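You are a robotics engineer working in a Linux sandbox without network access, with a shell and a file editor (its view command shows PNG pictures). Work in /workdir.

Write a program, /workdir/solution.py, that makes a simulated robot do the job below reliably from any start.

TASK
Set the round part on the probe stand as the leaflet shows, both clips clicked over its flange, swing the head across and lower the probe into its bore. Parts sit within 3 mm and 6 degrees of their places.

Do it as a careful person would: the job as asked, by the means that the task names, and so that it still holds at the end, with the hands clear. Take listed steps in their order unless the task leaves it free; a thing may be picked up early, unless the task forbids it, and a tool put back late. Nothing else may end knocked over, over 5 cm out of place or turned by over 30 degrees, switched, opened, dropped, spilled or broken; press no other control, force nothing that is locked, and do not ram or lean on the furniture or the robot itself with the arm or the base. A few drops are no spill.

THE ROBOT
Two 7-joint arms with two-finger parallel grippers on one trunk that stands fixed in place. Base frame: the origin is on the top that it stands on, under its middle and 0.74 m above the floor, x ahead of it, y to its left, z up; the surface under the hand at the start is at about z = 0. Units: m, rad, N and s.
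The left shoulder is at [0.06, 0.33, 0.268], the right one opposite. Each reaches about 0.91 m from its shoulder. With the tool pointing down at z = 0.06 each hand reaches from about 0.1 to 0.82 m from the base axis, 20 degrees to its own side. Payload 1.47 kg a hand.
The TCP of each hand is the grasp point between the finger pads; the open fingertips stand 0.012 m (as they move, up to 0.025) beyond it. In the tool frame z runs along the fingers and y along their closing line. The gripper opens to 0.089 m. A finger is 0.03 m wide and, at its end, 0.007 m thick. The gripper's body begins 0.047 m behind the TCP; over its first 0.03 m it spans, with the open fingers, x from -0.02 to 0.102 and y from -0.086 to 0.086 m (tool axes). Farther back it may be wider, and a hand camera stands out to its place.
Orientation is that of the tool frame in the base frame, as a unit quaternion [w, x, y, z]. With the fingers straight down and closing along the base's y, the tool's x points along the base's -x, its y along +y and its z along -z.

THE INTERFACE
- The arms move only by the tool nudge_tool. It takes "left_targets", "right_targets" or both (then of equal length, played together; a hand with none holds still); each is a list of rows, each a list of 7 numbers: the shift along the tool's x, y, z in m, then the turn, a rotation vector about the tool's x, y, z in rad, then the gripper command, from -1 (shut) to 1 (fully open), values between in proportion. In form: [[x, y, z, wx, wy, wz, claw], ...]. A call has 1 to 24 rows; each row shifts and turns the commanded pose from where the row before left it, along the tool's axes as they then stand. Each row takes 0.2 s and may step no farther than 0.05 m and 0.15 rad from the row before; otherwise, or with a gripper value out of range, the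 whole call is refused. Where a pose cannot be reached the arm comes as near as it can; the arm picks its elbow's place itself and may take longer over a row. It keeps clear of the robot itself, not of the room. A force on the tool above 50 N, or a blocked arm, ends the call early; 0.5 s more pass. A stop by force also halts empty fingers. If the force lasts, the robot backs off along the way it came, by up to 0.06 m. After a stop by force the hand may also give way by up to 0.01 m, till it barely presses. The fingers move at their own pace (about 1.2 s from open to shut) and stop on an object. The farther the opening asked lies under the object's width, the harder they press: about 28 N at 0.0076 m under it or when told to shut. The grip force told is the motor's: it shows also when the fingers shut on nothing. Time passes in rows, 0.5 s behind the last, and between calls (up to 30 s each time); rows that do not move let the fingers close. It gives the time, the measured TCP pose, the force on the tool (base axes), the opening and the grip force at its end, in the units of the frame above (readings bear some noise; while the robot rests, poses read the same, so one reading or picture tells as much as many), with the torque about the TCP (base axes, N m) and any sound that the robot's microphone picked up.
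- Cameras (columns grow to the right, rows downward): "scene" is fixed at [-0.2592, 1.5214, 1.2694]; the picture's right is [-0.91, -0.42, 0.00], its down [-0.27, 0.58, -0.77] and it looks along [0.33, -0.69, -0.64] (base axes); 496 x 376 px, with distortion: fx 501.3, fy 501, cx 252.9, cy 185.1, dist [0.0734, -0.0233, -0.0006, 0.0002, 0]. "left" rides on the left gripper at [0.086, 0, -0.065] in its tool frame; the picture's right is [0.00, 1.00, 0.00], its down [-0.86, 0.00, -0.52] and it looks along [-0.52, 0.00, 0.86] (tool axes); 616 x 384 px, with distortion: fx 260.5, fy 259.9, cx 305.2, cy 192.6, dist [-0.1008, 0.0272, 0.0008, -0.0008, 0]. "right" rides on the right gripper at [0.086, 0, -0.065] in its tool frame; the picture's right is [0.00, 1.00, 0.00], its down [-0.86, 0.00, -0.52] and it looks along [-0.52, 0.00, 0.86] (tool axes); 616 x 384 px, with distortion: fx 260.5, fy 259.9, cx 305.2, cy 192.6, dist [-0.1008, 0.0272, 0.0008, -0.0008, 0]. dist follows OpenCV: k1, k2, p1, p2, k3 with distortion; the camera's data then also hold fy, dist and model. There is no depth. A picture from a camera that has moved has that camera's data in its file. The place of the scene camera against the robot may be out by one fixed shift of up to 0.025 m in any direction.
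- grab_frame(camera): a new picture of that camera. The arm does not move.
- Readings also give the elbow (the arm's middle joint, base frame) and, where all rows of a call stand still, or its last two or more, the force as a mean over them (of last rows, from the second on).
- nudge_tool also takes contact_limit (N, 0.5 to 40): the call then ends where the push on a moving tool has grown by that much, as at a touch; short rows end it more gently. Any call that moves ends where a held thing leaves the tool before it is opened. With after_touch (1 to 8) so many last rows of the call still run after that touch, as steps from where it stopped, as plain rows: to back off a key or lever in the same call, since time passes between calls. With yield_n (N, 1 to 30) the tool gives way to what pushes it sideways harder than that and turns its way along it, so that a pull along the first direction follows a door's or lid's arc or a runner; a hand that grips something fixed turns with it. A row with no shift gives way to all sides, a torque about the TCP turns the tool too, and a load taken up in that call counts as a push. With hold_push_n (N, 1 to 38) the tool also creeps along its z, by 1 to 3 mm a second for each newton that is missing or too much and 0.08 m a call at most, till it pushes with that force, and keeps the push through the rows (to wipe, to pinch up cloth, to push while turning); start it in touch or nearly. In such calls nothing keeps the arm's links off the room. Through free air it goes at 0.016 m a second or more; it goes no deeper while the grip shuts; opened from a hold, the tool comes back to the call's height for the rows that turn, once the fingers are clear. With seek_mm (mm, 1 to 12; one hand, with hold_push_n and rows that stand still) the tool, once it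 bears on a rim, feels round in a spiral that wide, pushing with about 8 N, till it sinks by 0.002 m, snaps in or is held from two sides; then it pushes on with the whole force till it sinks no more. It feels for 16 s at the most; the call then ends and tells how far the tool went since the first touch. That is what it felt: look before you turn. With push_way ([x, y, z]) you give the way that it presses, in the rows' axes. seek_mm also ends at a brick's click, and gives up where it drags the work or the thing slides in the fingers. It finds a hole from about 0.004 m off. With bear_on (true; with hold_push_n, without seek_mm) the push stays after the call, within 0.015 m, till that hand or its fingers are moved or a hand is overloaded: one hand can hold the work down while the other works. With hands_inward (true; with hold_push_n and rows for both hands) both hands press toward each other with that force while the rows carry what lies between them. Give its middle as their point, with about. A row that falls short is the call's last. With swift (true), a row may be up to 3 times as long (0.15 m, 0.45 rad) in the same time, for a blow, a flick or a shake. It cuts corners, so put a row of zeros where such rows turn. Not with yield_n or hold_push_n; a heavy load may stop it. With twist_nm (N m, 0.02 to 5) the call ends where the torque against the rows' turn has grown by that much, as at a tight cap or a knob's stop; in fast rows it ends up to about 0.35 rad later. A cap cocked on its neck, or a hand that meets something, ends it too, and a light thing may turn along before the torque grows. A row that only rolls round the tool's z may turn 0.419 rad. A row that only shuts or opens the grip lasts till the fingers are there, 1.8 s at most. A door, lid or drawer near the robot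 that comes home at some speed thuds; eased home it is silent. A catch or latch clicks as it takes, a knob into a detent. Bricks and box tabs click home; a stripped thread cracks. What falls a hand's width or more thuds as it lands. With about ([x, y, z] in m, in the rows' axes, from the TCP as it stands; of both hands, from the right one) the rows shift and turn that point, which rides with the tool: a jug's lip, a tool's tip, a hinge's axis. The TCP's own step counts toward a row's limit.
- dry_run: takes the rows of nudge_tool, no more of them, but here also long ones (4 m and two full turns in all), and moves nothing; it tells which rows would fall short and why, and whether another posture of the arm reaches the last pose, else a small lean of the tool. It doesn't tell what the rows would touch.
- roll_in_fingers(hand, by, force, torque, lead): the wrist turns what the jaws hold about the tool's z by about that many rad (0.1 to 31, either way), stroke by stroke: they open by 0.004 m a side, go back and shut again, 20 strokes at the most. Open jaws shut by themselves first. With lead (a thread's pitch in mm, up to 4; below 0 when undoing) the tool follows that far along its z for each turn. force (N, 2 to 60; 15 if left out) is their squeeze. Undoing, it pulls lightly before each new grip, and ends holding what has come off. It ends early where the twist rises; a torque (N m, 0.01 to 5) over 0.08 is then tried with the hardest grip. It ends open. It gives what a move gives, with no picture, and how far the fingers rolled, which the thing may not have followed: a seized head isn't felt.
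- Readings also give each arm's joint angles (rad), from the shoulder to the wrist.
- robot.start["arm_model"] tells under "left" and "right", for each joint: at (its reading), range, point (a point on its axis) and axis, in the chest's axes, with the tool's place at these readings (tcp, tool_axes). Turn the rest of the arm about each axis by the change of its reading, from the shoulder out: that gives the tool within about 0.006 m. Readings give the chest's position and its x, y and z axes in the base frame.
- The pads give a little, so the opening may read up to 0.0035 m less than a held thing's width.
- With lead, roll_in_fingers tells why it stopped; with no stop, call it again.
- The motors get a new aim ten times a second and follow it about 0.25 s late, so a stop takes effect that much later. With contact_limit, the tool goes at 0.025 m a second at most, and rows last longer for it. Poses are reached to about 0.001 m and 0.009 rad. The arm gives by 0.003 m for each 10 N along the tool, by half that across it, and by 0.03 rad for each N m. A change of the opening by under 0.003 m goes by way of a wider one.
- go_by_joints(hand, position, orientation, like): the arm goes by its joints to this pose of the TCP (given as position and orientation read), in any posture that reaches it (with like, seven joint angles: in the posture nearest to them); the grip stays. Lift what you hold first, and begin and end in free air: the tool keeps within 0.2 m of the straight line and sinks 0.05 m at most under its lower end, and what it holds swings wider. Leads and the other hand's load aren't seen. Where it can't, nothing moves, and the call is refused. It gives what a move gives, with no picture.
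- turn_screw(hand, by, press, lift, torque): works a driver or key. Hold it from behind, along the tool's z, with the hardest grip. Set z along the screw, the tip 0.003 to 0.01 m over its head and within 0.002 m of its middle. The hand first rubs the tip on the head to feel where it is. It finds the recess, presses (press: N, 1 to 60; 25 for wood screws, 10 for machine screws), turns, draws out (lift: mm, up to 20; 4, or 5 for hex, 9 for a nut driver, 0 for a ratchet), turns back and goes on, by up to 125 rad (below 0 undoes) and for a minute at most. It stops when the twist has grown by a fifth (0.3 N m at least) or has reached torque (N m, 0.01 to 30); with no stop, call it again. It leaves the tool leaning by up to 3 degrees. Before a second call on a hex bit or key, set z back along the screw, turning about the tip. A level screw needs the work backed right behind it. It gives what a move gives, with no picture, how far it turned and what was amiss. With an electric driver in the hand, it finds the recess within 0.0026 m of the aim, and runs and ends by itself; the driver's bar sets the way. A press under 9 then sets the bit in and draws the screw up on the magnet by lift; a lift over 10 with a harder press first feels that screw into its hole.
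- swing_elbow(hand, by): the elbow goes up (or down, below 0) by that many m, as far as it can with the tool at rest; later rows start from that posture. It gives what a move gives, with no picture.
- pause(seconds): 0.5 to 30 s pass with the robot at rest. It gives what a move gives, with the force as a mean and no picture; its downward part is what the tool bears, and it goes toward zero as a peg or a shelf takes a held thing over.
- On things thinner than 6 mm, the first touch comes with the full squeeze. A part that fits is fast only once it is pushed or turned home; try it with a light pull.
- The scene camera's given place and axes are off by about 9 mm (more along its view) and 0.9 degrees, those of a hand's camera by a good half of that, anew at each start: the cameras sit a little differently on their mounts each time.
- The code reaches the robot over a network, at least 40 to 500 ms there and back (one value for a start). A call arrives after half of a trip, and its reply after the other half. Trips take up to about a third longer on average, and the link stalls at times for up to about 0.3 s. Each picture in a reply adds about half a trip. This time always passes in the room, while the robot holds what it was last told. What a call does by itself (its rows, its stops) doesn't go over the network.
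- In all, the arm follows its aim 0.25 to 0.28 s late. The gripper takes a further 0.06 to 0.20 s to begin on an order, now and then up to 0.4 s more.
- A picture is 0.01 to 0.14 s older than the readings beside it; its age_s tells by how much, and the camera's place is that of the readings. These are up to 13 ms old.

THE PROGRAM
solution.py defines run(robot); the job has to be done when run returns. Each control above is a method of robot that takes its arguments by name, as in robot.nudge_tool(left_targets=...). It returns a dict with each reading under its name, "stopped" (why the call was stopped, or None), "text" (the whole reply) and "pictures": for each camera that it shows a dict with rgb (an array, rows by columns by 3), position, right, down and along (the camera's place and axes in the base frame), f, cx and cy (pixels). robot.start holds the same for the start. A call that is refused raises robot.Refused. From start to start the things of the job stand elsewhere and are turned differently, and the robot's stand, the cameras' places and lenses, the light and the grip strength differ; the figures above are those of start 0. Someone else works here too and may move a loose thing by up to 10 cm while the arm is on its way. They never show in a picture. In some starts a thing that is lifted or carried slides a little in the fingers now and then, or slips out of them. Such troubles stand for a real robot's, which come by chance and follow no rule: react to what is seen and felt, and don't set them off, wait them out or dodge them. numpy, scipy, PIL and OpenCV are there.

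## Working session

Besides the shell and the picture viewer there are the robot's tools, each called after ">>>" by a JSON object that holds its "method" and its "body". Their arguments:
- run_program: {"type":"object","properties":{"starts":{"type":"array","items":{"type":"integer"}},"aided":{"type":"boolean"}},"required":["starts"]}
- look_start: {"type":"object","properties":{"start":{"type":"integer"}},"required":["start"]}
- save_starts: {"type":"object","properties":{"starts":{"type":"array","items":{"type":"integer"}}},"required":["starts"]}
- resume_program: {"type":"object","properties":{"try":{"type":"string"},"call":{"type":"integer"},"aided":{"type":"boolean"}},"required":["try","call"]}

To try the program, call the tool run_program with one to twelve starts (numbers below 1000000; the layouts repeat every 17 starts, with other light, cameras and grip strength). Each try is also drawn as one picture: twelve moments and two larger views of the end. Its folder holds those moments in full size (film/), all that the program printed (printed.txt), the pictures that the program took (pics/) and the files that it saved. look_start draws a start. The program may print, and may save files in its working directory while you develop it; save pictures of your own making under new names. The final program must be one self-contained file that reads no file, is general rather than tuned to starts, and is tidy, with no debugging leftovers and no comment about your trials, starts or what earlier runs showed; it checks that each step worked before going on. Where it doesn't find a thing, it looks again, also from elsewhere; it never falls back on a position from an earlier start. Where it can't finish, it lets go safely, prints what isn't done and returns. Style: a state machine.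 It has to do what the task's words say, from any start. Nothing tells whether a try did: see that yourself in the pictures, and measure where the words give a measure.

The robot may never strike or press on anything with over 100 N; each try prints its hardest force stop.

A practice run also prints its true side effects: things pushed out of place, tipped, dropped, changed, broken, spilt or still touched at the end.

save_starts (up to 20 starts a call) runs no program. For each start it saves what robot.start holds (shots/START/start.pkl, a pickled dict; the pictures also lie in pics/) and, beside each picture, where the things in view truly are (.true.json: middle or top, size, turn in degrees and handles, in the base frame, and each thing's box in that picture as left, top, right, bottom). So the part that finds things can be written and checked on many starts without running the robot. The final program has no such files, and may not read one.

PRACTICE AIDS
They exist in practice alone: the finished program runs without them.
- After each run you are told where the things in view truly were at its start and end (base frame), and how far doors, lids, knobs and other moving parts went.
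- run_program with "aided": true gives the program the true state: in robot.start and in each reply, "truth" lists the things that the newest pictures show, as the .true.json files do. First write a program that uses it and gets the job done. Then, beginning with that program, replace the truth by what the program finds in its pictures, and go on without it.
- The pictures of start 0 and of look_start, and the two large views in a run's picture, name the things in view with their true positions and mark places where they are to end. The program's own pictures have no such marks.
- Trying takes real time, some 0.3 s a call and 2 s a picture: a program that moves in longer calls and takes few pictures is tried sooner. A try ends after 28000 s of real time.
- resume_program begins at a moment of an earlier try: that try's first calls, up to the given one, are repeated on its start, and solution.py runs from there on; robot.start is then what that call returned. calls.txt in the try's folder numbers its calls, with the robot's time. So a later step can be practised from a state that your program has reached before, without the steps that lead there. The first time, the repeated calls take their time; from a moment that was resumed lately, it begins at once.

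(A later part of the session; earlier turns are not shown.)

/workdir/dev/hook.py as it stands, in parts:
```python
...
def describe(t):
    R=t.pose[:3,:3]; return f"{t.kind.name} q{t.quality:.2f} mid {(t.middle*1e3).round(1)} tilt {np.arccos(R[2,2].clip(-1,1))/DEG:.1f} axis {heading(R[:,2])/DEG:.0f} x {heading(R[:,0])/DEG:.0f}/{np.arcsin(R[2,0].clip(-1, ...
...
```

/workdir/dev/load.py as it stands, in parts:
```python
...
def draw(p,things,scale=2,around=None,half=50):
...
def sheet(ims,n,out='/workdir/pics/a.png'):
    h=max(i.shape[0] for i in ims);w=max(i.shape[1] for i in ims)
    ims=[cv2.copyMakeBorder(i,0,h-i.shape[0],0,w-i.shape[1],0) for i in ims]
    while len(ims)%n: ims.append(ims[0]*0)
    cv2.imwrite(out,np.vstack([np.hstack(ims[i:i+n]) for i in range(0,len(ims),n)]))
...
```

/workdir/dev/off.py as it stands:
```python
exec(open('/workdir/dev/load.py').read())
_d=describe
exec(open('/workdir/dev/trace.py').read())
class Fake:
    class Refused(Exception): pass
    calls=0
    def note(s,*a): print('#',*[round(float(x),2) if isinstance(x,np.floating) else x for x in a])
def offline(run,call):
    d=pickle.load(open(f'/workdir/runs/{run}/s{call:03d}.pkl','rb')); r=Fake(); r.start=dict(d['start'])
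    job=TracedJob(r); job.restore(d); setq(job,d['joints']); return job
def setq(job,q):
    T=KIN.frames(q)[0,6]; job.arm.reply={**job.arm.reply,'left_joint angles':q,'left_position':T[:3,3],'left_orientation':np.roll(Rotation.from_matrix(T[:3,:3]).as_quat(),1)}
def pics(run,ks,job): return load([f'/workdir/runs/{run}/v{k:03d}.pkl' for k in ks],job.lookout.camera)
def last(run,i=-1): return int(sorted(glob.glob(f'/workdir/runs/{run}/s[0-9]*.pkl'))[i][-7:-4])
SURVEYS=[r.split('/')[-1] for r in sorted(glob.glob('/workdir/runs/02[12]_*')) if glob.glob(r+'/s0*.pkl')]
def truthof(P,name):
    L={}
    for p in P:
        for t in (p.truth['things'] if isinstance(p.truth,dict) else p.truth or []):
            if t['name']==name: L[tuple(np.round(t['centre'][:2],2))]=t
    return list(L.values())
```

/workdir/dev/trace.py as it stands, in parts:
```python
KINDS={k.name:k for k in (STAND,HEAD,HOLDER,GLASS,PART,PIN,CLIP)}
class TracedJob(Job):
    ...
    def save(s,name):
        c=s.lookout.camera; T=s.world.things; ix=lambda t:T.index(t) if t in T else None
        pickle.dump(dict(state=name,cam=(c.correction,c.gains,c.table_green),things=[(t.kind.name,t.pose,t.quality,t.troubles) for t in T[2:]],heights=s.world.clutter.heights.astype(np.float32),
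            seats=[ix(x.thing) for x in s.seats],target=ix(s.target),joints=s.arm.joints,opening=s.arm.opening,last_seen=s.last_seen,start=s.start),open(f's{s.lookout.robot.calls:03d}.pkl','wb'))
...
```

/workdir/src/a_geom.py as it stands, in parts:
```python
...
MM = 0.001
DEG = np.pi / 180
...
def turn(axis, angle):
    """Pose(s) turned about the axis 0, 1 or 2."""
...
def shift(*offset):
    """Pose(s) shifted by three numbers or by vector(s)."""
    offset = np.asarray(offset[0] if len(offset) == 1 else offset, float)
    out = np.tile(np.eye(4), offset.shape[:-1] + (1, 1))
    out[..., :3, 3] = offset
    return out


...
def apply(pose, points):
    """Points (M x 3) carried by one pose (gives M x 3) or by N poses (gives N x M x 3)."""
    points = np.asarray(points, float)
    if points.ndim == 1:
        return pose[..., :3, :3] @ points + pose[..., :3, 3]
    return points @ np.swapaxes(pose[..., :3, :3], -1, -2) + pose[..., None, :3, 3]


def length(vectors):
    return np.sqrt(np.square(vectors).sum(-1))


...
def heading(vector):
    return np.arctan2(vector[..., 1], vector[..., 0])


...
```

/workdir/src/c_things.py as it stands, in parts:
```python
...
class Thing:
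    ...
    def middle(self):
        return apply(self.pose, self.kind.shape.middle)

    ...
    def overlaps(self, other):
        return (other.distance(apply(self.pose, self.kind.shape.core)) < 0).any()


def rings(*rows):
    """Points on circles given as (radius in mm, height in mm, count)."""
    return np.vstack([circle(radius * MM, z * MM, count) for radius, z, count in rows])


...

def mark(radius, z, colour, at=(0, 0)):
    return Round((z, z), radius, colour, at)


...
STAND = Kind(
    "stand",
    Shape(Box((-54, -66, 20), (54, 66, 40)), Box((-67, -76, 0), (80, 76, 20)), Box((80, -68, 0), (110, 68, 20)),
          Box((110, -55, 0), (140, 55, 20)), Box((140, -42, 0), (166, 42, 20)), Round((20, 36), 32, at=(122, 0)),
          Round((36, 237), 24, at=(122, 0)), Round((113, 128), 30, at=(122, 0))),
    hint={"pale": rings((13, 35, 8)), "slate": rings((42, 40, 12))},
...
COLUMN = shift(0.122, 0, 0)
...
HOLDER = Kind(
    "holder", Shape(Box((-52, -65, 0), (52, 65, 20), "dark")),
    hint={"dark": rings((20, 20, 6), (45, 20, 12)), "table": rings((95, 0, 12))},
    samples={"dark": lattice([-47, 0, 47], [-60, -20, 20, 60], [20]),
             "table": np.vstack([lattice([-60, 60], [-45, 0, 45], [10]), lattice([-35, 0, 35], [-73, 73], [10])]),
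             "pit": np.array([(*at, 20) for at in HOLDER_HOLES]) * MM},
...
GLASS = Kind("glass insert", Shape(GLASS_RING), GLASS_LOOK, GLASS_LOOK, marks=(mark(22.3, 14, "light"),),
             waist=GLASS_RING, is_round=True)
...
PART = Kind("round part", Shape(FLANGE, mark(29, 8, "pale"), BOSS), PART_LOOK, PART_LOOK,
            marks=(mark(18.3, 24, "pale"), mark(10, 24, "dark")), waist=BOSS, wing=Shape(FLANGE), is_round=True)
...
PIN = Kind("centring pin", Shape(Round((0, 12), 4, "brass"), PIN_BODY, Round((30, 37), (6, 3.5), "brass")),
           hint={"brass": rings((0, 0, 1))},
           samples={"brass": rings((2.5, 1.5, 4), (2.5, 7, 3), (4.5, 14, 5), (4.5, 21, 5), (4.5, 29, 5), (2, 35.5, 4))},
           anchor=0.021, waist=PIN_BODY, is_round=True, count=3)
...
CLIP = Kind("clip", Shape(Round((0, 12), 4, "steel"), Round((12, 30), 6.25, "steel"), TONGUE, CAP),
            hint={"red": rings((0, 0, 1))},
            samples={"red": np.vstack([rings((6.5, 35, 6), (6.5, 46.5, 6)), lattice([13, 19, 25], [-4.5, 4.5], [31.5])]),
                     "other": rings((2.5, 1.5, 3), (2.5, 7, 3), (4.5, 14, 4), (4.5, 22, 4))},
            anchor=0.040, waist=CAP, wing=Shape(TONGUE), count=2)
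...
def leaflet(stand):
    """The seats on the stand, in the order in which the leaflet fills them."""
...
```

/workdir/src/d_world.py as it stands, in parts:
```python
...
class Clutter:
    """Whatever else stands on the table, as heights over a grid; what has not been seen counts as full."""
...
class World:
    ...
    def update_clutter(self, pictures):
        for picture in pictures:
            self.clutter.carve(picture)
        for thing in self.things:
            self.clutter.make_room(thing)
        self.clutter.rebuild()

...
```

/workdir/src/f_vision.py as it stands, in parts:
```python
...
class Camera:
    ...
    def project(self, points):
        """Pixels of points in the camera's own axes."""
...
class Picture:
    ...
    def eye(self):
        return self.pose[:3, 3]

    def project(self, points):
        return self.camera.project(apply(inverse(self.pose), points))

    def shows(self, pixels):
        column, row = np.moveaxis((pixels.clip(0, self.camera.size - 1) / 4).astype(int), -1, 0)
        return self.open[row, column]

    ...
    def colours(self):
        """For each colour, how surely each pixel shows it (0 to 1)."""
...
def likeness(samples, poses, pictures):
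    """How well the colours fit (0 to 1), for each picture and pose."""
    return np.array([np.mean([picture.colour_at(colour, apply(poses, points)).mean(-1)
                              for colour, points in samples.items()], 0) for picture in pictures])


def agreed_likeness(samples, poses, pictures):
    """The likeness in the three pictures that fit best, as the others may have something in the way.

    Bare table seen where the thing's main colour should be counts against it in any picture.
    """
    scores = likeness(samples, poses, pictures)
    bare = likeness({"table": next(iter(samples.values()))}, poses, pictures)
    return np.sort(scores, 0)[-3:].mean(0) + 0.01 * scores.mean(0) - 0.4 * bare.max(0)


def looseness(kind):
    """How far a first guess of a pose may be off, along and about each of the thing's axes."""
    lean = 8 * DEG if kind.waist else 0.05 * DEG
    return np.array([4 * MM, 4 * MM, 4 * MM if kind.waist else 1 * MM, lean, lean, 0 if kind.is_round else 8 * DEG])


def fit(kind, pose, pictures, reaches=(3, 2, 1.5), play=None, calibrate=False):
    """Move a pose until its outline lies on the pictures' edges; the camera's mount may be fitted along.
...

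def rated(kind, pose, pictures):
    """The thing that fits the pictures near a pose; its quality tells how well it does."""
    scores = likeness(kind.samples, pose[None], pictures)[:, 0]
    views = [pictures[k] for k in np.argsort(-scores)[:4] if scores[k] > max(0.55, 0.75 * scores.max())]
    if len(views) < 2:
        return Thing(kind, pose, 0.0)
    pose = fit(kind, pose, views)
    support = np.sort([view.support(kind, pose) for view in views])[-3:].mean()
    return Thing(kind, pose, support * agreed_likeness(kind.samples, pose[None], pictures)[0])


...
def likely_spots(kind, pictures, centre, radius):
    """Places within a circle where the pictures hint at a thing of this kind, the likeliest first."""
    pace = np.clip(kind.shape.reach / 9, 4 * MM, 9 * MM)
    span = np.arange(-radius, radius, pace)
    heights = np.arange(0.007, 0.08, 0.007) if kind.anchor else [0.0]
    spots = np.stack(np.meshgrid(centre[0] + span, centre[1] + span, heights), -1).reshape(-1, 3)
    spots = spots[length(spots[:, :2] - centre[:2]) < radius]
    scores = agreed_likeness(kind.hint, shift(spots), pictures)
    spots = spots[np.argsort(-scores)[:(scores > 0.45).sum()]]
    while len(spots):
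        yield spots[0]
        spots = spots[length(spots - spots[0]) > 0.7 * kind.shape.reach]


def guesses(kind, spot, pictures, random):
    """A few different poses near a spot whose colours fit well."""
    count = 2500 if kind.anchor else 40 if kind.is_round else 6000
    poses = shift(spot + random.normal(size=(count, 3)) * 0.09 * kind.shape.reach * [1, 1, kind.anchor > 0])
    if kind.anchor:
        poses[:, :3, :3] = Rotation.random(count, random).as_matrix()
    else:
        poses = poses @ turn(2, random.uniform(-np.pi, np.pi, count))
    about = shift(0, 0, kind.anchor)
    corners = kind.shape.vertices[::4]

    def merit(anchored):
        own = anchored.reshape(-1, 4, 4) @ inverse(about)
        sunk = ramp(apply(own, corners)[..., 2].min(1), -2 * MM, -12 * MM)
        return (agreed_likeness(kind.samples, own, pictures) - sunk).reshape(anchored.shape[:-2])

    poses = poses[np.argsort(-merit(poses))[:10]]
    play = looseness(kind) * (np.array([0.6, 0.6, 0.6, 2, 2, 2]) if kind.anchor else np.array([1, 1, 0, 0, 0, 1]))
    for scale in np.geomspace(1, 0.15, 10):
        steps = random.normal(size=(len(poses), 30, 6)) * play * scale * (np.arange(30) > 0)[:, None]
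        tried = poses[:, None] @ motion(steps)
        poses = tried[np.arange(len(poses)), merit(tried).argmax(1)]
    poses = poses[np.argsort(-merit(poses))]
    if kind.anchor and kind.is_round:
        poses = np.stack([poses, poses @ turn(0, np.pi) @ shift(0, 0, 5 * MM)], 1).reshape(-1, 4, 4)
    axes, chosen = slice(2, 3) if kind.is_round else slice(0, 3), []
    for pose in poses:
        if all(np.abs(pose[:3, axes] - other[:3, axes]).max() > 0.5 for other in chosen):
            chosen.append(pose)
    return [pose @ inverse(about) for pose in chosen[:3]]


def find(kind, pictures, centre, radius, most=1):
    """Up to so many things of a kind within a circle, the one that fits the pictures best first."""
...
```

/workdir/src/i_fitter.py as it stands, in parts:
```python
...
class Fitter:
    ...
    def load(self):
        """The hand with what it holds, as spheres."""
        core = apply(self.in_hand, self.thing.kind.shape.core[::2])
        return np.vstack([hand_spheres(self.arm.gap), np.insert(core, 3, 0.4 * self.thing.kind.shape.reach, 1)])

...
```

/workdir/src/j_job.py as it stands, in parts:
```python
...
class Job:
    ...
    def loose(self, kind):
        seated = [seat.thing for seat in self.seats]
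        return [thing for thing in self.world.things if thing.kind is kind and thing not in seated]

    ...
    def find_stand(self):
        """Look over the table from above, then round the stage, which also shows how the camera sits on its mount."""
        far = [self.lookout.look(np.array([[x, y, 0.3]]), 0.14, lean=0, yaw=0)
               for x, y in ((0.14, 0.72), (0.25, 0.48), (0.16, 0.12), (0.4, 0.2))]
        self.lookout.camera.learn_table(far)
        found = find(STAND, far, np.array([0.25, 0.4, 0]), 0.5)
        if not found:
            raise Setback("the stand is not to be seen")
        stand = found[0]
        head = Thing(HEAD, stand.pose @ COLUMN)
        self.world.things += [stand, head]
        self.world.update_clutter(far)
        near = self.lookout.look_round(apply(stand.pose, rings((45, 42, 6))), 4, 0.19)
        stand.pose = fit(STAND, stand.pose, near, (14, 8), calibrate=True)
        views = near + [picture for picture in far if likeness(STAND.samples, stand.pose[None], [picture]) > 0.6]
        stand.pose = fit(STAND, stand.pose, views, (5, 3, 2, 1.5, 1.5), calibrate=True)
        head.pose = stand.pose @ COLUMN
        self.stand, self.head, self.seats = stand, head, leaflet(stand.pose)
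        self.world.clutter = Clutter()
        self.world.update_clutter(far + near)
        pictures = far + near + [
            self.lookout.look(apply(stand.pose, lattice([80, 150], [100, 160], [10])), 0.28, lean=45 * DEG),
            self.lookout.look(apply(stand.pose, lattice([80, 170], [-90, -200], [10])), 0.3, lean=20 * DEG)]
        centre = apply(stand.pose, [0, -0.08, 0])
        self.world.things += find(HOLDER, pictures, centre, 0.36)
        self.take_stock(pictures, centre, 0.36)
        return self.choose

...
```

View /workdir/pics/a.png

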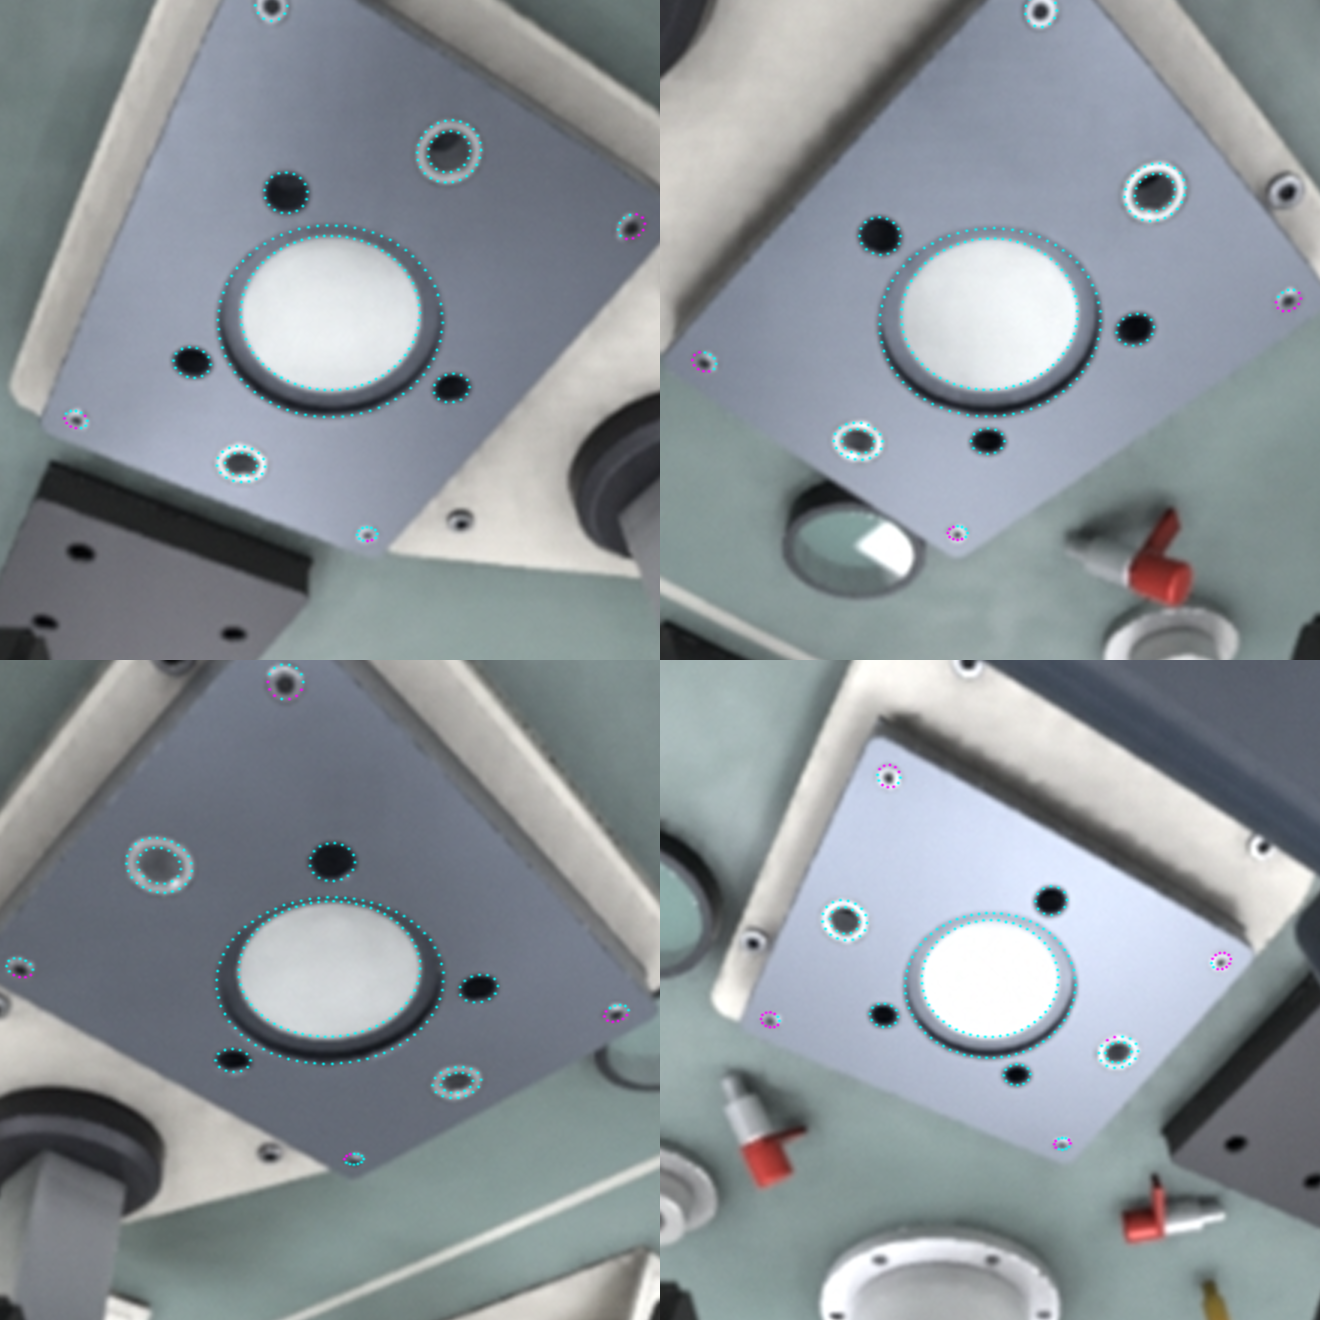

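```bash
cd /workdir; python - <<'E'
p='src/f_vision.py'; s=open(p).read()
s=s.replace('''    lean = 8 * DEG if kind.waist else 0.05 * DEG
    return np.array([4 * MM, 4 * MM, 4 * MM if kind.waist else 1 * MM, lean, lean, 0 if kind.is_round else 8 * DEG])''','''    lifts = kind.waist is not None
    return np.array([1, 1, lifts, lifts, lifts, not kind.is_round]) * np.repeat([4 * MM, 8 * DEG], 3)''')
open(p,'w').write(s)
E
cat > dev/recal.py <<'E'
exec(open('/workdir/dev/off.py').read())
import re
def recal(r):
    job=offline(r,last(r,-1)); cam=job.lookout.camera; cam.correction=np.eye(4)
    n=len(glob.glob(f'/workdir/runs/{r}/v*.pkl')); P=pics(r,range(n),job); far,near=P[:4],P[4:8]
    pose=find(STAND,far,np.array([.25,.4,0]),.5)[0].pose
    pose=fit(STAND,pose,near,(14,8),calibrate=True)
    views=near+[p for p in far if likeness(STAND.samples,pose[None],[p])>0.6]
    pose=fit(STAND,pose,views,(5,3,2,1.5,1.5),calibrate=True)
    return job,P,pose
if __name__=='__main__':
  for r in SURVEYS:
    job,P,pose=recal(r); E=[]
    for t in job.world.things[5:]:
        if t.kind not in (PIN,GLASS,PART) : continue
        V=[p for p in P[10:] if length(p.eye-t.middle)<0.22 and p.shows(p.project(t.middle[None]))[0]]
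        if len(V)<3: continue
        n=rated(t.kind,t.pose,V); n=rated(t.kind,n.pose,V)
        tr=min(truthof(P,t.kind.name),key=lambda x:length(np.array(x['centre'])-t.middle))
        z={PIN:.0185 if t.is_upright else tr['centre'][2],GLASS:.007,PART:.012}[t.kind]
        E.append((n.middle-[*tr['centre'][:2],z])*1e3)
    print(r[-2:],(pose[:3,3]*1e3).round(1),round(heading(pose[:,0])/DEG,2),'err mean',np.mean(E,0).round(1),'max',np.abs(E).max(0).round(1),len(E))
E
python dev/recal.py
```

```text
17 [264.5 517.7   0. ] -0.07 err mean [ 0.2 -0.2  0.3] max [0.8 1.  0.7] 5
18 [264.5 317.7   0. ] -0.0 err mean [ 0.7 -0.4 -0.1] max [1.1 1.  0.4] 5
19 [262.9 317.7   0. ] 0.04 err mean [-0.8 -0.5  0.1] max [1.1 0.8 0.4] 5Traceback (most recent call last):
  File "/workdir/dev/recal.py", line 13, in <module>
    job,P,pose=recal(r); E=[]
               ~~~~~^^^
  File "/workdir/dev/recal.py", line 6, in recal
    pose=find(STAND,far,np.array([.25,.4,0]),.5)[0].pose
         ~~~~~~~~~~~~~~~~~~~~~~~~~~~~~~~~~~~~~~~^^^
IndexError: list index out of range
```

```bash
cd /workdir; python - <<'E'
p='src/f_vision.py'; s=open(p).read()
s=s.replace('''    lifts = kind.waist is not None
    return np.array([1, 1, lifts, lifts, lifts, not kind.is_round]) * np.repeat([4 * MM, 8 * DEG], 3)''','''    leans = kind.waist is not None
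    return np.array([1, 1, 1, leans, leans, not kind.is_round]) * np.repeat([4 * MM, 8 * DEG], 3)''')
s=s.replace('''def rated(kind, pose, pictures):''','''def calibrated(pose, near, far):
    """The stand's pose on the table, fitted together with the camera's mount."""
    pose, play = shift(0, 0, -pose[2, 3]) @ pose, np.diag(looseness(STAND) * [1, 1, 0, 0, 0, 1])
    pose = fit(STAND, pose, near, (14, 8), play, calibrate=True)
    views = near + [picture for picture in far if likeness(STAND.samples, pose[None], [picture]) > 0.6]
    return fit(STAND, pose, views, (5, 3, 2, 1.5, 1.5), play, calibrate=True)


def rated(kind, pose, pictures):''')
open(p,'w').write(s)
p='src/j_job.py'; s=open(p).read()
a=s.index("        stand.pose = fit(STAND, stand.pose, near, (14, 8)"); b=s.index("        head.pose = stand.pose @ COLUMN\n        self.stand")
s=s[:a]+"        stand.pose = calibrated(stand.pose, near, far)\n"+s[b:]
open(p,'w').write(s)
p='dev/recal.py'; s=open(p).read()
a=s.index("    pose=find(STAND"); b=s.index("    return job,P,pose")
s=s[:a]+"    t=find(STAND,far,np.array([.25,.4,0]),.5)[0]; pose=calibrated(t.pose,near,far); job.q=t.quality,rated(STAND,pose,near).quality\n"+s[b:]
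s=s.replace("len(E))","len(E),np.round(job.q,2))")
open(p,'w').write(s)
E
python dev/recal.py
```

```text
17 [264.5 517.7   0. ] -0.07 err mean [ 0.2 -0.2  0.3] max [0.9 1.  0.7] 5 [0.7  0.88]
18 [264.5 317.7   0. ] -0.0 err mean [ 0.7 -0.4 -0.1] max [1.1 1.  0.4] 5 [0.63 0.82]
19 [262.9 317.7   0. ] 0.03 err mean [-0.8 -0.5  0.1] max [1.1 0.8 0.4] 5 [0.7  0.81]
20 [263.3 418.2   0. ] 0.0 err mean [-0.5  0.3 -0.4] max [1.  0.7 1.8] 5 [0.49 0.84]
22 [263.6 318.7   0. ] -0.04 err mean [-0.2  0.4  0.1] max [1.  0.7 0.3] 4 [0.52 0.82]
23 [264.5 368.6   0. ] 0.09 err mean [0.4 0.3 0.2] max [0.7 0.6 0.6] 5 [0.74 0.84]
24 [264.1 516.8   0. ] 0.16 err mean [ 0.3 -0.8 -0. ] max [0.5 1.4 0.4] 4 [0.67 0.88]
25 [263.6 617.6   0. ] 0.01 err mean [-0.6 -0.3  0.6] max [0.8 0.9 0.9] 4 [0.63 0.88]
26 [264.4 518.    0. ] 0.1 err mean [0.5 0.  0. ] max [1.2 0.4 0.5] 4 [0.5  0.86]
28 [264.  517.3   0. ] 0.14 err mean [-0.5 -0.7 -0. ] max [0.7 0.9 0.4] 5 [0.66 0.85]
29 [263.5 418.5   0. ] -0.07 err mean [-0.3  0.5  0.2] max [0.7 0.8 0.5] 5 [0.56 0.82]
30 [264.  517.4   0. ] 0.09 err mean [ 0.5 -0.8  0.3] max [0.9 1.2 0.6] 5 [0.66 0.86]
31 [262.7 317.7   0. ] 0.03 err mean [-0.7 -0.3  0.3] max [1.  0.4 0.4] 5 [0.57 0.81]
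32 [263.5 518.8   0. ] 0.05 err mean [-0.3  0.4 -0.3] max [0.5 0.7 0.5] 5 [0.52 0.8 ]
33 [264.2 419.    0. ] 0.02 err mean [0.5 0.9 0.1] max [1.2 1.2 0.2] 5 [0.56 0.83]
```

```bash
cd /workdir; mkdir -p lay; cat > dev/mklay.py <<'E'
__name__='x'; exec(open('/workdir/dev/recal.py').read())
import os
for r in (sys.argv[1:] or SURVEYS):
    job,P,pose=recal(r); job.stand.pose=pose; job.head.pose=pose@COLUMN; job.seats=leaflet(pose); W=job.world
    P=load([f'/workdir/runs/{r}/v{k:03d}.pkl' for k in range(len(P))],job.lookout.camera)
    old=[t for t in W.things[4:] if t.kind is not HOLDER]; W.things=W.things[:4]+find(HOLDER,P[:10],apply(pose,[0,-.08,0]),.36)
    for t in old:
        V=[p for p in P[10:] if length(p.eye-t.middle)<0.24 and p.shows(p.project(t.middle[None]))[0]]
        f=find(t.kind,V,t.middle,0.04,2) if len(V)>1 else []
        f=[x for x in f if not any(x.overlaps(o) for o in W.things[5:] if o.kind is x.kind)]
        n=min(f,key=lambda x:length(x.middle-t.middle)) if f else t
        if n.quality<0.5 or length(n.middle-t.middle)>0.005: print(r,describe(t),'->',describe(n),len(V))
        W.things.append(n)
    if r[-2:]!='28': W.clutter=Clutter(); W.update_clutter(P)
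    else: W.clutter=Clutter(); W.update_clutter(P[:10])
    job.start=job.lookout.robot.start; job.lookout.robot.calls=int(r.split('start')[1])%17; os.chdir('/workdir/lay'); job.save('choose')
E
python dev/mklay.py 021_start17 021_start18 021_start19 021_start20 021_start22 021_start23 021_start24 021_start25 > /tmp/a.txt & python dev/mklay.py 022_start26 022_start28 022_start29 022_start30 022_start31 022_start32 022_start33; wait; cat /tmp/a.txt; cp runs/018_start4/s030.pkl lay/s004.pkl; ls lay
```

```text
022_start29 clip q0.56 mid [186.  273.7   4.1] tilt 87.1 axis 129 x 40/-5 -> clip q0.48 mid [186.8 274.    8.2] tilt 91.7 axis 131 x 41/-3 6
021_start18 clip q0.26 mid [184.2  88.8  15.3] tilt 101.0 axis 162 x 85/49 -> clip q0.64 mid [167.2  77.8   6.6] tilt 86.6 axis 49 x -41/-4 9
021_start22 clip q0.62 mid [176.7  81.4   7.2] tilt 89.2 axis -45 x -135/-5 -> clip q0.45 mid [180.7  84.   15. ] tilt 91.0 axis -45 x -133/57 5
021_start23 clip q0.53 mid [ 68.4 247.1  14.9] tilt 35.0 axis 140 x -174/-26 -> clip q0.46 mid [ 76.7 246.2  26.6] tilt 64.6 axis 158 x -32/64 5
021_start24 clip q0.58 mid [274.  264.6   6.7] tilt 87.2 axis 126 x 37/-3 -> clip q0.31 mid [270.6 282.   16. ] tilt 131.4 axis -118 x -8/-22 8
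s000.pkl
s001.pkl
s002.pkl
s003.pkl
s004.pkl
s005.pkl
s006.pkl
s007.pkl
s008.pkl
s009.pkl
s011.pkl
s012.pkl
s013.pkl
s014.pkl
s015.pkl
s016.pkl
```

```bash
cd /workdir; cat > t.py <<'E'
__name__='x'; exec(open('/workdir/dev/recal.py').read())
ims=[]
for r,at in (('021_start24',[.274,.265,.007]),('021_start23',[.068,.25,.012])):
    job=offline(r,last(r)); at=np.array(at)
    P=pics(r,range(len(glob.glob(f'/workdir/runs/{r}/v*.pkl'))),job)
    V=[p for p in P[10:] if length(p.eye-at)<0.3 and p.shows(p.project(at[None]))[0]]
    t=min(job.loose(CLIP),key=lambda t:length(t.middle-at))
    print([p.name for p in V],likeness(CLIP.samples,t.pose[None],V).T,likeness({'table':CLIP.samples['red']},t.pose[None],V).T)
    ims+=[draw(p,[t],4,at,32) for p in V[-10:]]
sheet(ims,5)
E
python t.py
```

```text
['v014', 'v015', 'v016', 'v018', 'v028', 'v029', 'v030', 'v031', 'v032'] [[0.994 1.    0.951 1.    0.961 0.91  1.    0.988 0.884]] [[0. 0. 0. 0. 0. 0. 0. 0. 0.]]
['v015', 'v025', 'v026', 'v027', 'v028', 'v029', 'v030', 'v031', 'v032'] [[0.862 0.776 0.654 0.818 0.677 0.616 0.686 0.906 0.851]] [[0.056 0.056 0.    0.056 0.111 0.003 0.082 0.    0.   ]]
```

View /workdir/pics/a.png

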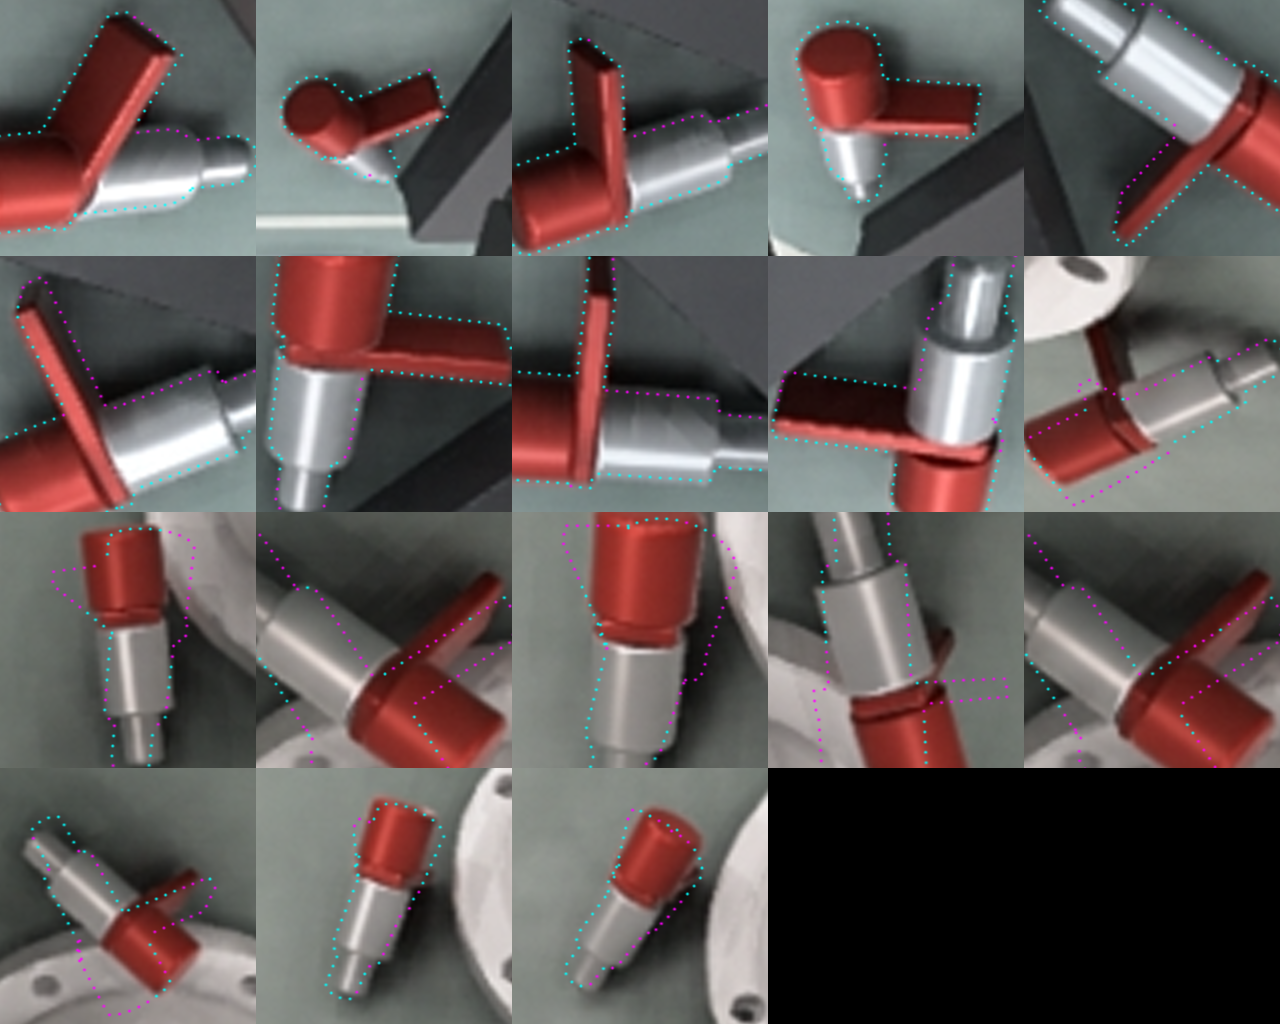

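```bash
cd /workdir; cat > dev/bench.py <<'E'
exec(open('/workdir/dev/off.py').read())
import re
def groups(r):
    G=[];cur=None
    for l in open(f'/workdir/runs/{r}/log.txt'):
        if 'STATE' in l: cur=[] if 'inspect' in l else None
        elif cur is not None and 'PIC' in l: cur.append(int(l.split('v')[-1]))
        elif cur and (l.startswith('#     ') or 'SETBACK' in l):
            G.append((CLIP if 'clip' in l else PIN if 'pin' in l else GLASS if 'glass' in l else PART,cur,l)); cur=None
    return G
def lean(t): return np.arccos(t.pose[2,2].clip(-1,1))/DEG
def good(t,T):
    return any(length(t.middle-x['centre'])<0.0045 and abs(lean(t)-x['tilt'])<8 for x in T)
if __name__=='__main__':
  R=[];Wg=[];t0=time.time();kinds=[KINDS[k] for k in sys.argv[2:]]
  for r in SURVEYS[int(sys.argv[1])::2]:
    job=offline(r,last(r))
    for kind,ks,l in groups(r):
        if kind not in kinds: continue
        V=pics(r,ks[:3],job); T=truthof(V,{CLIP:'stage clip'}.get(kind,kind.name))
        A=sum(np.eye(3)-np.outer(d,d) for d in [p.tool[:3,:3]@turn(1,-21*DEG)[:3,2] for p in V]); b=sum((np.eye(3)-np.outer(d,d))@p.eye for p in V for d in [p.tool[:3,:3]@turn(1,-21*DEG)[:3,2]])
        c=np.linalg.lstsq(A,b,rcond=None)[0]; tr=min(T,key=lambda x:length(np.array(x['centre'])-c)); c=np.array(tr['centre'])
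        for seed in range(2):
            random=np.random.default_rng(seed); cc=c+random.normal(size=3)*0.005
            spots=list(itertools.islice(likely_spots(kind,V,cc,0.07),2*kind.count+3))
            F=[rated(kind,pose,V) for s in spots for pose in guesses(kind,s,V,random)]
            F=[f for f in F if length(f.middle-c)<0.03]
            g=max([f.quality for f in F if good(f,[tr])],default=0); w=max([f.quality for f in F if not good(f,T)],default=0)
            R.append(g);Wg.append(w)
            if g<max(w+0.05,0.5): print(r[-2:],kind.name,ks,c,'right',round(g,2),'wrong',round(w,2),len(spots))
  print('right',np.percentile(R,[0,10,50,90]).round(2),'wrong',np.percentile(Wg,[50,90,100]).round(2),round((time.time()-t0)/len(R),1),'s')
E
export OMP_NUM_THREADS=1; python dev/bench.py 0 clip > /tmp/a.txt & python dev/bench.py 1 clip; wait; cat /tmp/a.txt
```

```text
18 clip [28, 29, 30, 31, 32] [0.167 0.078 0.007] right 0 wrong 0.13 7
23 clip [25, 26, 27, 28, 29] [0.067 0.25  0.01 ] right 0 wrong 0.24 5
23 clip [25, 26, 27, 28, 29] [0.067 0.25  0.01 ] right 0 wrong 0.26 3
28 clip [28, 29, 30] [0.247 0.618 0.007] right 0 wrong 0.25 2
30 clip [38, 39, 40, 41, 42] [0.325 0.248 0.007] right 0 wrong 0.4 2
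right [0.   0.   0.61 0.67] wrong [0.38 0.48 0.5 ] 0.9 s
26 clip [24, 25, 26] [0.403 0.42  0.007] right 0.46 wrong 0.4 3
right [0.46 0.56 0.63 0.67] wrong [0.33 0.47 0.58] 0.7 s
```

```bash
cd /workdir; python - <<'E'
p='src/c_things.py'; s=open(p).read()
s=s.replace('''def mark(radius''','''def ball(radius):
    """A middle and six points round it, at a radius in mm."""
    return np.vstack([np.zeros(3), np.eye(3), -np.eye(3)]) * radius * MM


def mark(radius''')
s=s.replace('hint={"brass": rings((0, 0, 1))}','hint={"brass": ball(4)}').replace('hint={"red": rings((0, 0, 1))}','hint={"red": ball(6)}')
open(p,'w').write(s)
p='src/f_vision.py'; s=open(p).read()
s=s.replace('''def agreed_likeness(samples, poses, pictures):
    """The likeness in the three pictures that fit best, as the others may have something in the way.
''','''def agreed_likeness(samples, poses, pictures):
    """The likeness mainly in the three pictures that fit best, as the others may have something in the way.
''')
s=s.replace("return np.sort(scores, 0)[-3:].mean(0) + 0.01 * scores.mean(0) - 0.4 * bare.max(0)","return 0.8 * np.sort(scores, 0)[-3:].mean(0) + 0.2 * scores.mean(0) - 0.4 * bare.max(0)")
s=s.replace('''    heights = np.arange(0.007, 0.08, 0.007) if kind.anchor else [0.0]''','''    heights = np.arange(0.007, 0.08, 0.005) if kind.anchor else [0.0]''')
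s=s.replace('''    scores = agreed_likeness(kind.hint, shift(spots), pictures)
''','''    if kind.anchor:
        middle = {colour: points[:1] for colour, points in kind.hint.items()}
        spots = spots[np.sort(likeness(middle, shift(spots), pictures), 0)[-2:].mean(0) > 0.4]
    scores = agreed_likeness(kind.hint, shift(spots), pictures)
''')
s=s.replace("spots = spots[length(spots - spots[0]) > 0.7 * kind.shape.reach]","spots = spots[length(spots - spots[0]) > 0.6 * kind.shape.reach]")
s=s.replace("poses = poses[np.argsort(-merit(poses))[:10]]","poses = poses[np.argsort(-merit(poses))[:20]]").replace("for pose in chosen[:3]]","for pose in chosen[:4]]")
open(p,'w').write(s)
E
export OMP_NUM_THREADS=1; python dev/bench.py 0 clip > /tmp/a.txt & python dev/bench.py 1 clip; wait; cat /tmp/a.txt
```

```text
18 clip [28, 29, 30, 31, 32] [0.167 0.078 0.007] right 0 wrong 0.16 5
23 clip [25, 26, 27, 28, 29] [0.067 0.25  0.01 ] right 0 wrong 0.46 3
23 clip [25, 26, 27, 28, 29] [0.067 0.25  0.01 ] right 0 wrong 0.26 3
28 clip [28, 29, 30] [0.247 0.618 0.007] right 0 wrong 0.19 2
28 clip [28, 29, 30] [0.247 0.618 0.007] right 0 wrong 0.21 2
right [0.   0.   0.61 0.66] wrong [0.39 0.48 0.51] 1.2 s
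right [0.51 0.56 0.62 0.66] wrong [0.34 0.45 0.56] 0.9 s
```

```bash
cd /workdir; cat > t.py <<'E'
exec(open('/workdir/dev/off.py').read())
ims=[]
for r,ks,at in (('021_start18',[28,29,30],[.167,.078,.007]),('021_start23',[25,26,27],[.067,.25,.012]),('022_start28',[28,29,30],[.247,.618,.007])):
    job=offline(r,last(r)); at=np.array(at); V=pics(r,ks,job)
    print([(np.array(s)*1e3).round() for s in itertools.islice(likely_spots(CLIP,V,at,.07),5)],[((p.eye-at)*1e3).round() for p in V])
    ims+=[draw(p,[],2,at,50) for p in V]
    for p in V:
        m=np.dstack([p.colours['table'],p.colours['table']*0,p.colours['red']]).astype(np.float32)*255; m=cv2.resize(m,None,fx=2,fy=2); c=(p.project(at)+.5)*2
        ims.append(cv2.getRectSubPix(m.astype(np.uint8),(200,200),(float(c[0]),float(c[1]))))
sheet(ims,6)
E
python t.py
```

```text
[array([117., 116.,  12.]), array([173.,  96.,   7.]), array([137., 120.,   7.]), array([181.,  76.,   7.]), array([169.,  84.,  22.])] [array([-64.,   9., 142.]), array([-14., -98., 122.]), array([ 95., -18., 141.])]
[array([ 61., 252.,  27.]), array([ 57., 256.,   7.]), array([ 73., 248.,  47.])] [array([102., -51., 188.]), array([ -21., -122.,  101.]), array([ 53.,  -9., 162.])]
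[array([265., 620.,  12.]), array([249., 608.,   7.])] [array([ 64., -48., 140.]), array([-71., -71., 121.]), array([ 43.,  80., 141.])]
```

View /workdir/pics/a.png

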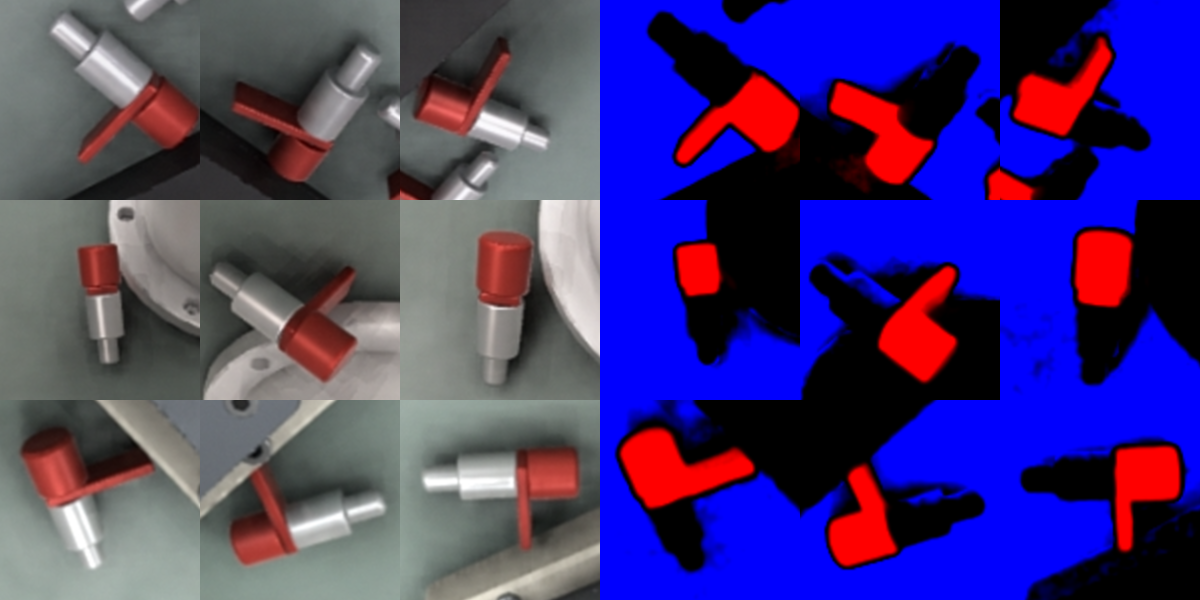

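```bash
cd /workdir; cat > t.py <<'E'
exec(open('/workdir/dev/off.py').read())
for r,ks,at,L in (('021_start18',[28,29,30],[.167,.078,.007],1),('022_start28',[28,29,30],[.247,.618,.007],11)):
    job=offline(r,last(r)); at=np.array(at); V=pics(r,ks,job)
    tr=min([Thing(CLIP,p) for n,p,q,k in pickle.load(open(f'lay/s{L:03d}.pkl','rb'))['things'] if n=='clip'],key=lambda t:length(t.middle-at))
    def show(pose): print('  ',describe(Thing(CLIP,pose)),agreed_likeness(CLIP.samples,pose[None],V).round(2),[likeness({c:p},pose[None],V).T.round(2) for c,p in CLIP.samples.items()],round(rated(CLIP,pose,V).quality,2))
    show(tr.pose); print(apply(tr.pose,[0,0,.04]))
    s=[s for s in itertools.islice(likely_spots(CLIP,V,at,.07),3) if length(s-at)<0.025][0]
    for g in guesses(CLIP,s,V,np.random.default_rng(0)): show(g)
E
python t.py
```

```text
   clip q1.00 mid [167.2  77.8   6.6] tilt 86.6 axis 49 x -41/-4 [0.96] [array([[1.  , 0.94, 0.94]], dtype=float32), array([[1. , 0.9, 1. ]], dtype=float32)] 0.61
[0.171 0.096 0.008]
   clip q1.00 mid [186.8 101.   20.6] tilt 103.4 axis -142 x -68/49 [0.88] [array([[0.67, 0.68, 0.96]], dtype=float32), array([[1., 1., 1.]], dtype=float32)] 0.21
   clip q1.00 mid [185.3 109.3  10.8] tilt 117.6 axis -156 x 85/-42 [0.87] [array([[0.61, 1.  , 0.62]], dtype=float32), array([[1., 1., 1.]], dtype=float32)] 0.17
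   clip q1.00 mid [178.2  87.3  23.7] tilt 132.4 axis 162 x -131/23 [0.87] [array([[0.79, 0.85, 0.71]], dtype=float32), array([[1., 1., 1.]], dtype=float32)] 0.13
   clip q1.00 mid [182.8  84.3  19.8] tilt 138.6 axis 159 x -90/-17 [0.86] [array([[0.75, 0.92, 0.79]], dtype=float32), array([[1., 1., 1.]], dtype=float32)] 0.18
   clip q1.00 mid [246.8 617.4   6.8] tilt 84.3 axis -26 x -115/-8 [0.96] [array([[0.97, 0.9 , 1.  ]], dtype=float32), array([[1.  , 0.88, 1.  ]], dtype=float32)] 0.61
[0.265 0.619 0.01 ]
   clip q1.00 mid [247.3 617.8   7.5] tilt 89.2 axis -23 x -113/-3 [0.98] [array([[0.93, 0.94, 1.  ]], dtype=float32), array([[1.  , 0.99, 1.  ]], dtype=float32)] 0.63
   clip q1.00 mid [253.6 605.9  15.6] tilt 88.0 axis 58 x -154/88 [0.88] [array([[0.83, 0.79, 0.79]], dtype=float32), array([[1.  , 0.98, 0.97]], dtype=float32)] 0.22
   clip q1.00 mid [256.2 597.1   9.1] tilt 86.0 axis 101 x -169/-9 [0.81] [array([[0.75, 0.68, 0.64]], dtype=float32), array([[0.98, 1.  , 0.99]], dtype=float32)] 0.09
   clip q1.00 mid [247.4 613.7   7.8] tilt 91.9 axis 46 x 136/4 [0.8] [array([[0.69, 0.6 , 0.61]], dtype=float32), array([[1.  , 0.96, 0.98]], dtype=float32)] 0.14
```

```bash
cd /workdir; python - <<'E'
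p='src/f_vision.py'; s=open(p).read()
s=s.replace('''    poses = poses[np.argsort(-merit(poses))[:20]]
''','''    poses = poses[np.argsort(-merit(poses))]
    directions = np.round(1.5 * poses[:, :3, 2 if kind.anchor else 0])
    poses = poses[np.unique(directions, axis=0, return_index=True)[1]]
''')
s=s.replace('''        poses = tried[np.arange(len(poses)), merit(tried).argmax(1)]
    poses = poses[np.argsort(-merit(poses))]
''','''        merits = merit(tried)
        best = np.argsort(-merits.max(1))[:max(int(0.75 * len(poses)), 10)]
        poses = tried[best, merits[best].argmax(1)]
''')
s=s.replace("count = 2500 if kind.anchor","count = 4000 if kind.anchor")
open(p,'w').write(s)
E
export OMP_NUM_THREADS=1; python dev/bench.py 0 clip > /tmp/a.txt & python dev/bench.py 1 clip; wait; cat /tmp/a.txt; python dev/bench.py 0 "centring pin" "glass insert" "round part" > /tmp/a.txt & python dev/bench.py 1 "centring pin" "glass insert" "round part"; wait; cat /tmp/a.txt
```

```text
right [0.52 0.54 0.62 0.66] wrong [0.37 0.48 0.52] 0.9 s
24 clip [28, 29, 30, 31, 32] [0.274 0.266 0.007] right 0.49 wrong 0.26 2
right [0.49 0.55 0.62 0.66] wrong [0.31 0.42 0.54] 0.8 s
right [0.69 0.72 0.78 0.84] wrong [0.49 0.59 0.63] 0.6 s
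22 glass insert [10, 11, 12] [0.112 0.231 0.007] right 0 wrong 0 0
26 round part [10, 11] [0.118 0.499 0.012] right 0 wrong 0.0 1
26 round part [10, 11] [0.118 0.499 0.012] right 0 wrong 0 0
right [0.   0.68 0.79 0.85] wrong [0.51 0.6  0.64] 0.6 s
```

```bash
cd /workdir; cat > t.py <<'E'
exec(open('/workdir/dev/off.py').read())
r='021_start22'; job=offline(r,last(r)); V=pics(r,[10,11,12],job); t=job.loose(GLASS)[0]; print(describe(t))
print([(c,likeness({c:p},t.pose[None],V).T.round(2)) for c,p in GLASS.samples.items()],likeness({'table':GLASS.samples['dark']},t.pose[None],V).T)
for d in ((0,0),(2,0),(0,2),(2,2),(-2,2),(-2,-2)): print(d,agreed_likeness(GLASS.hint,shift(t.pose[0,3]+d[0]*MM,t.pose[1,3]+d[1]*MM,0)[None],V))
ims=[draw(p,[t],2,t.middle,70) for p in V]
for p in V:
    m=np.dstack([p.colours['table'],p.colours['glass'],p.colours['dark']]).astype(np.float32)*255; m=cv2.resize(m,None,fx=2,fy=2); c=(p.project(t.middle)+.5)*2
    ims.append(cv2.getRectSubPix(m.astype(np.uint8),(280,280),(float(c[0]),float(c[1]))))
sheet(ims,3)
E
python t.py
```

```text
Traceback (most recent call last):
  File "/workdir/t.py", line 2, in <module>
    r='021_start22'; job=offline(r,last(r)); V=pics(r,[10,11,12],job); t=job.loose(GLASS)[0]; print(describe(t))
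                                                                         ~~~~~~~~~~~~~~~~^^^
IndexError: list index out of range
```

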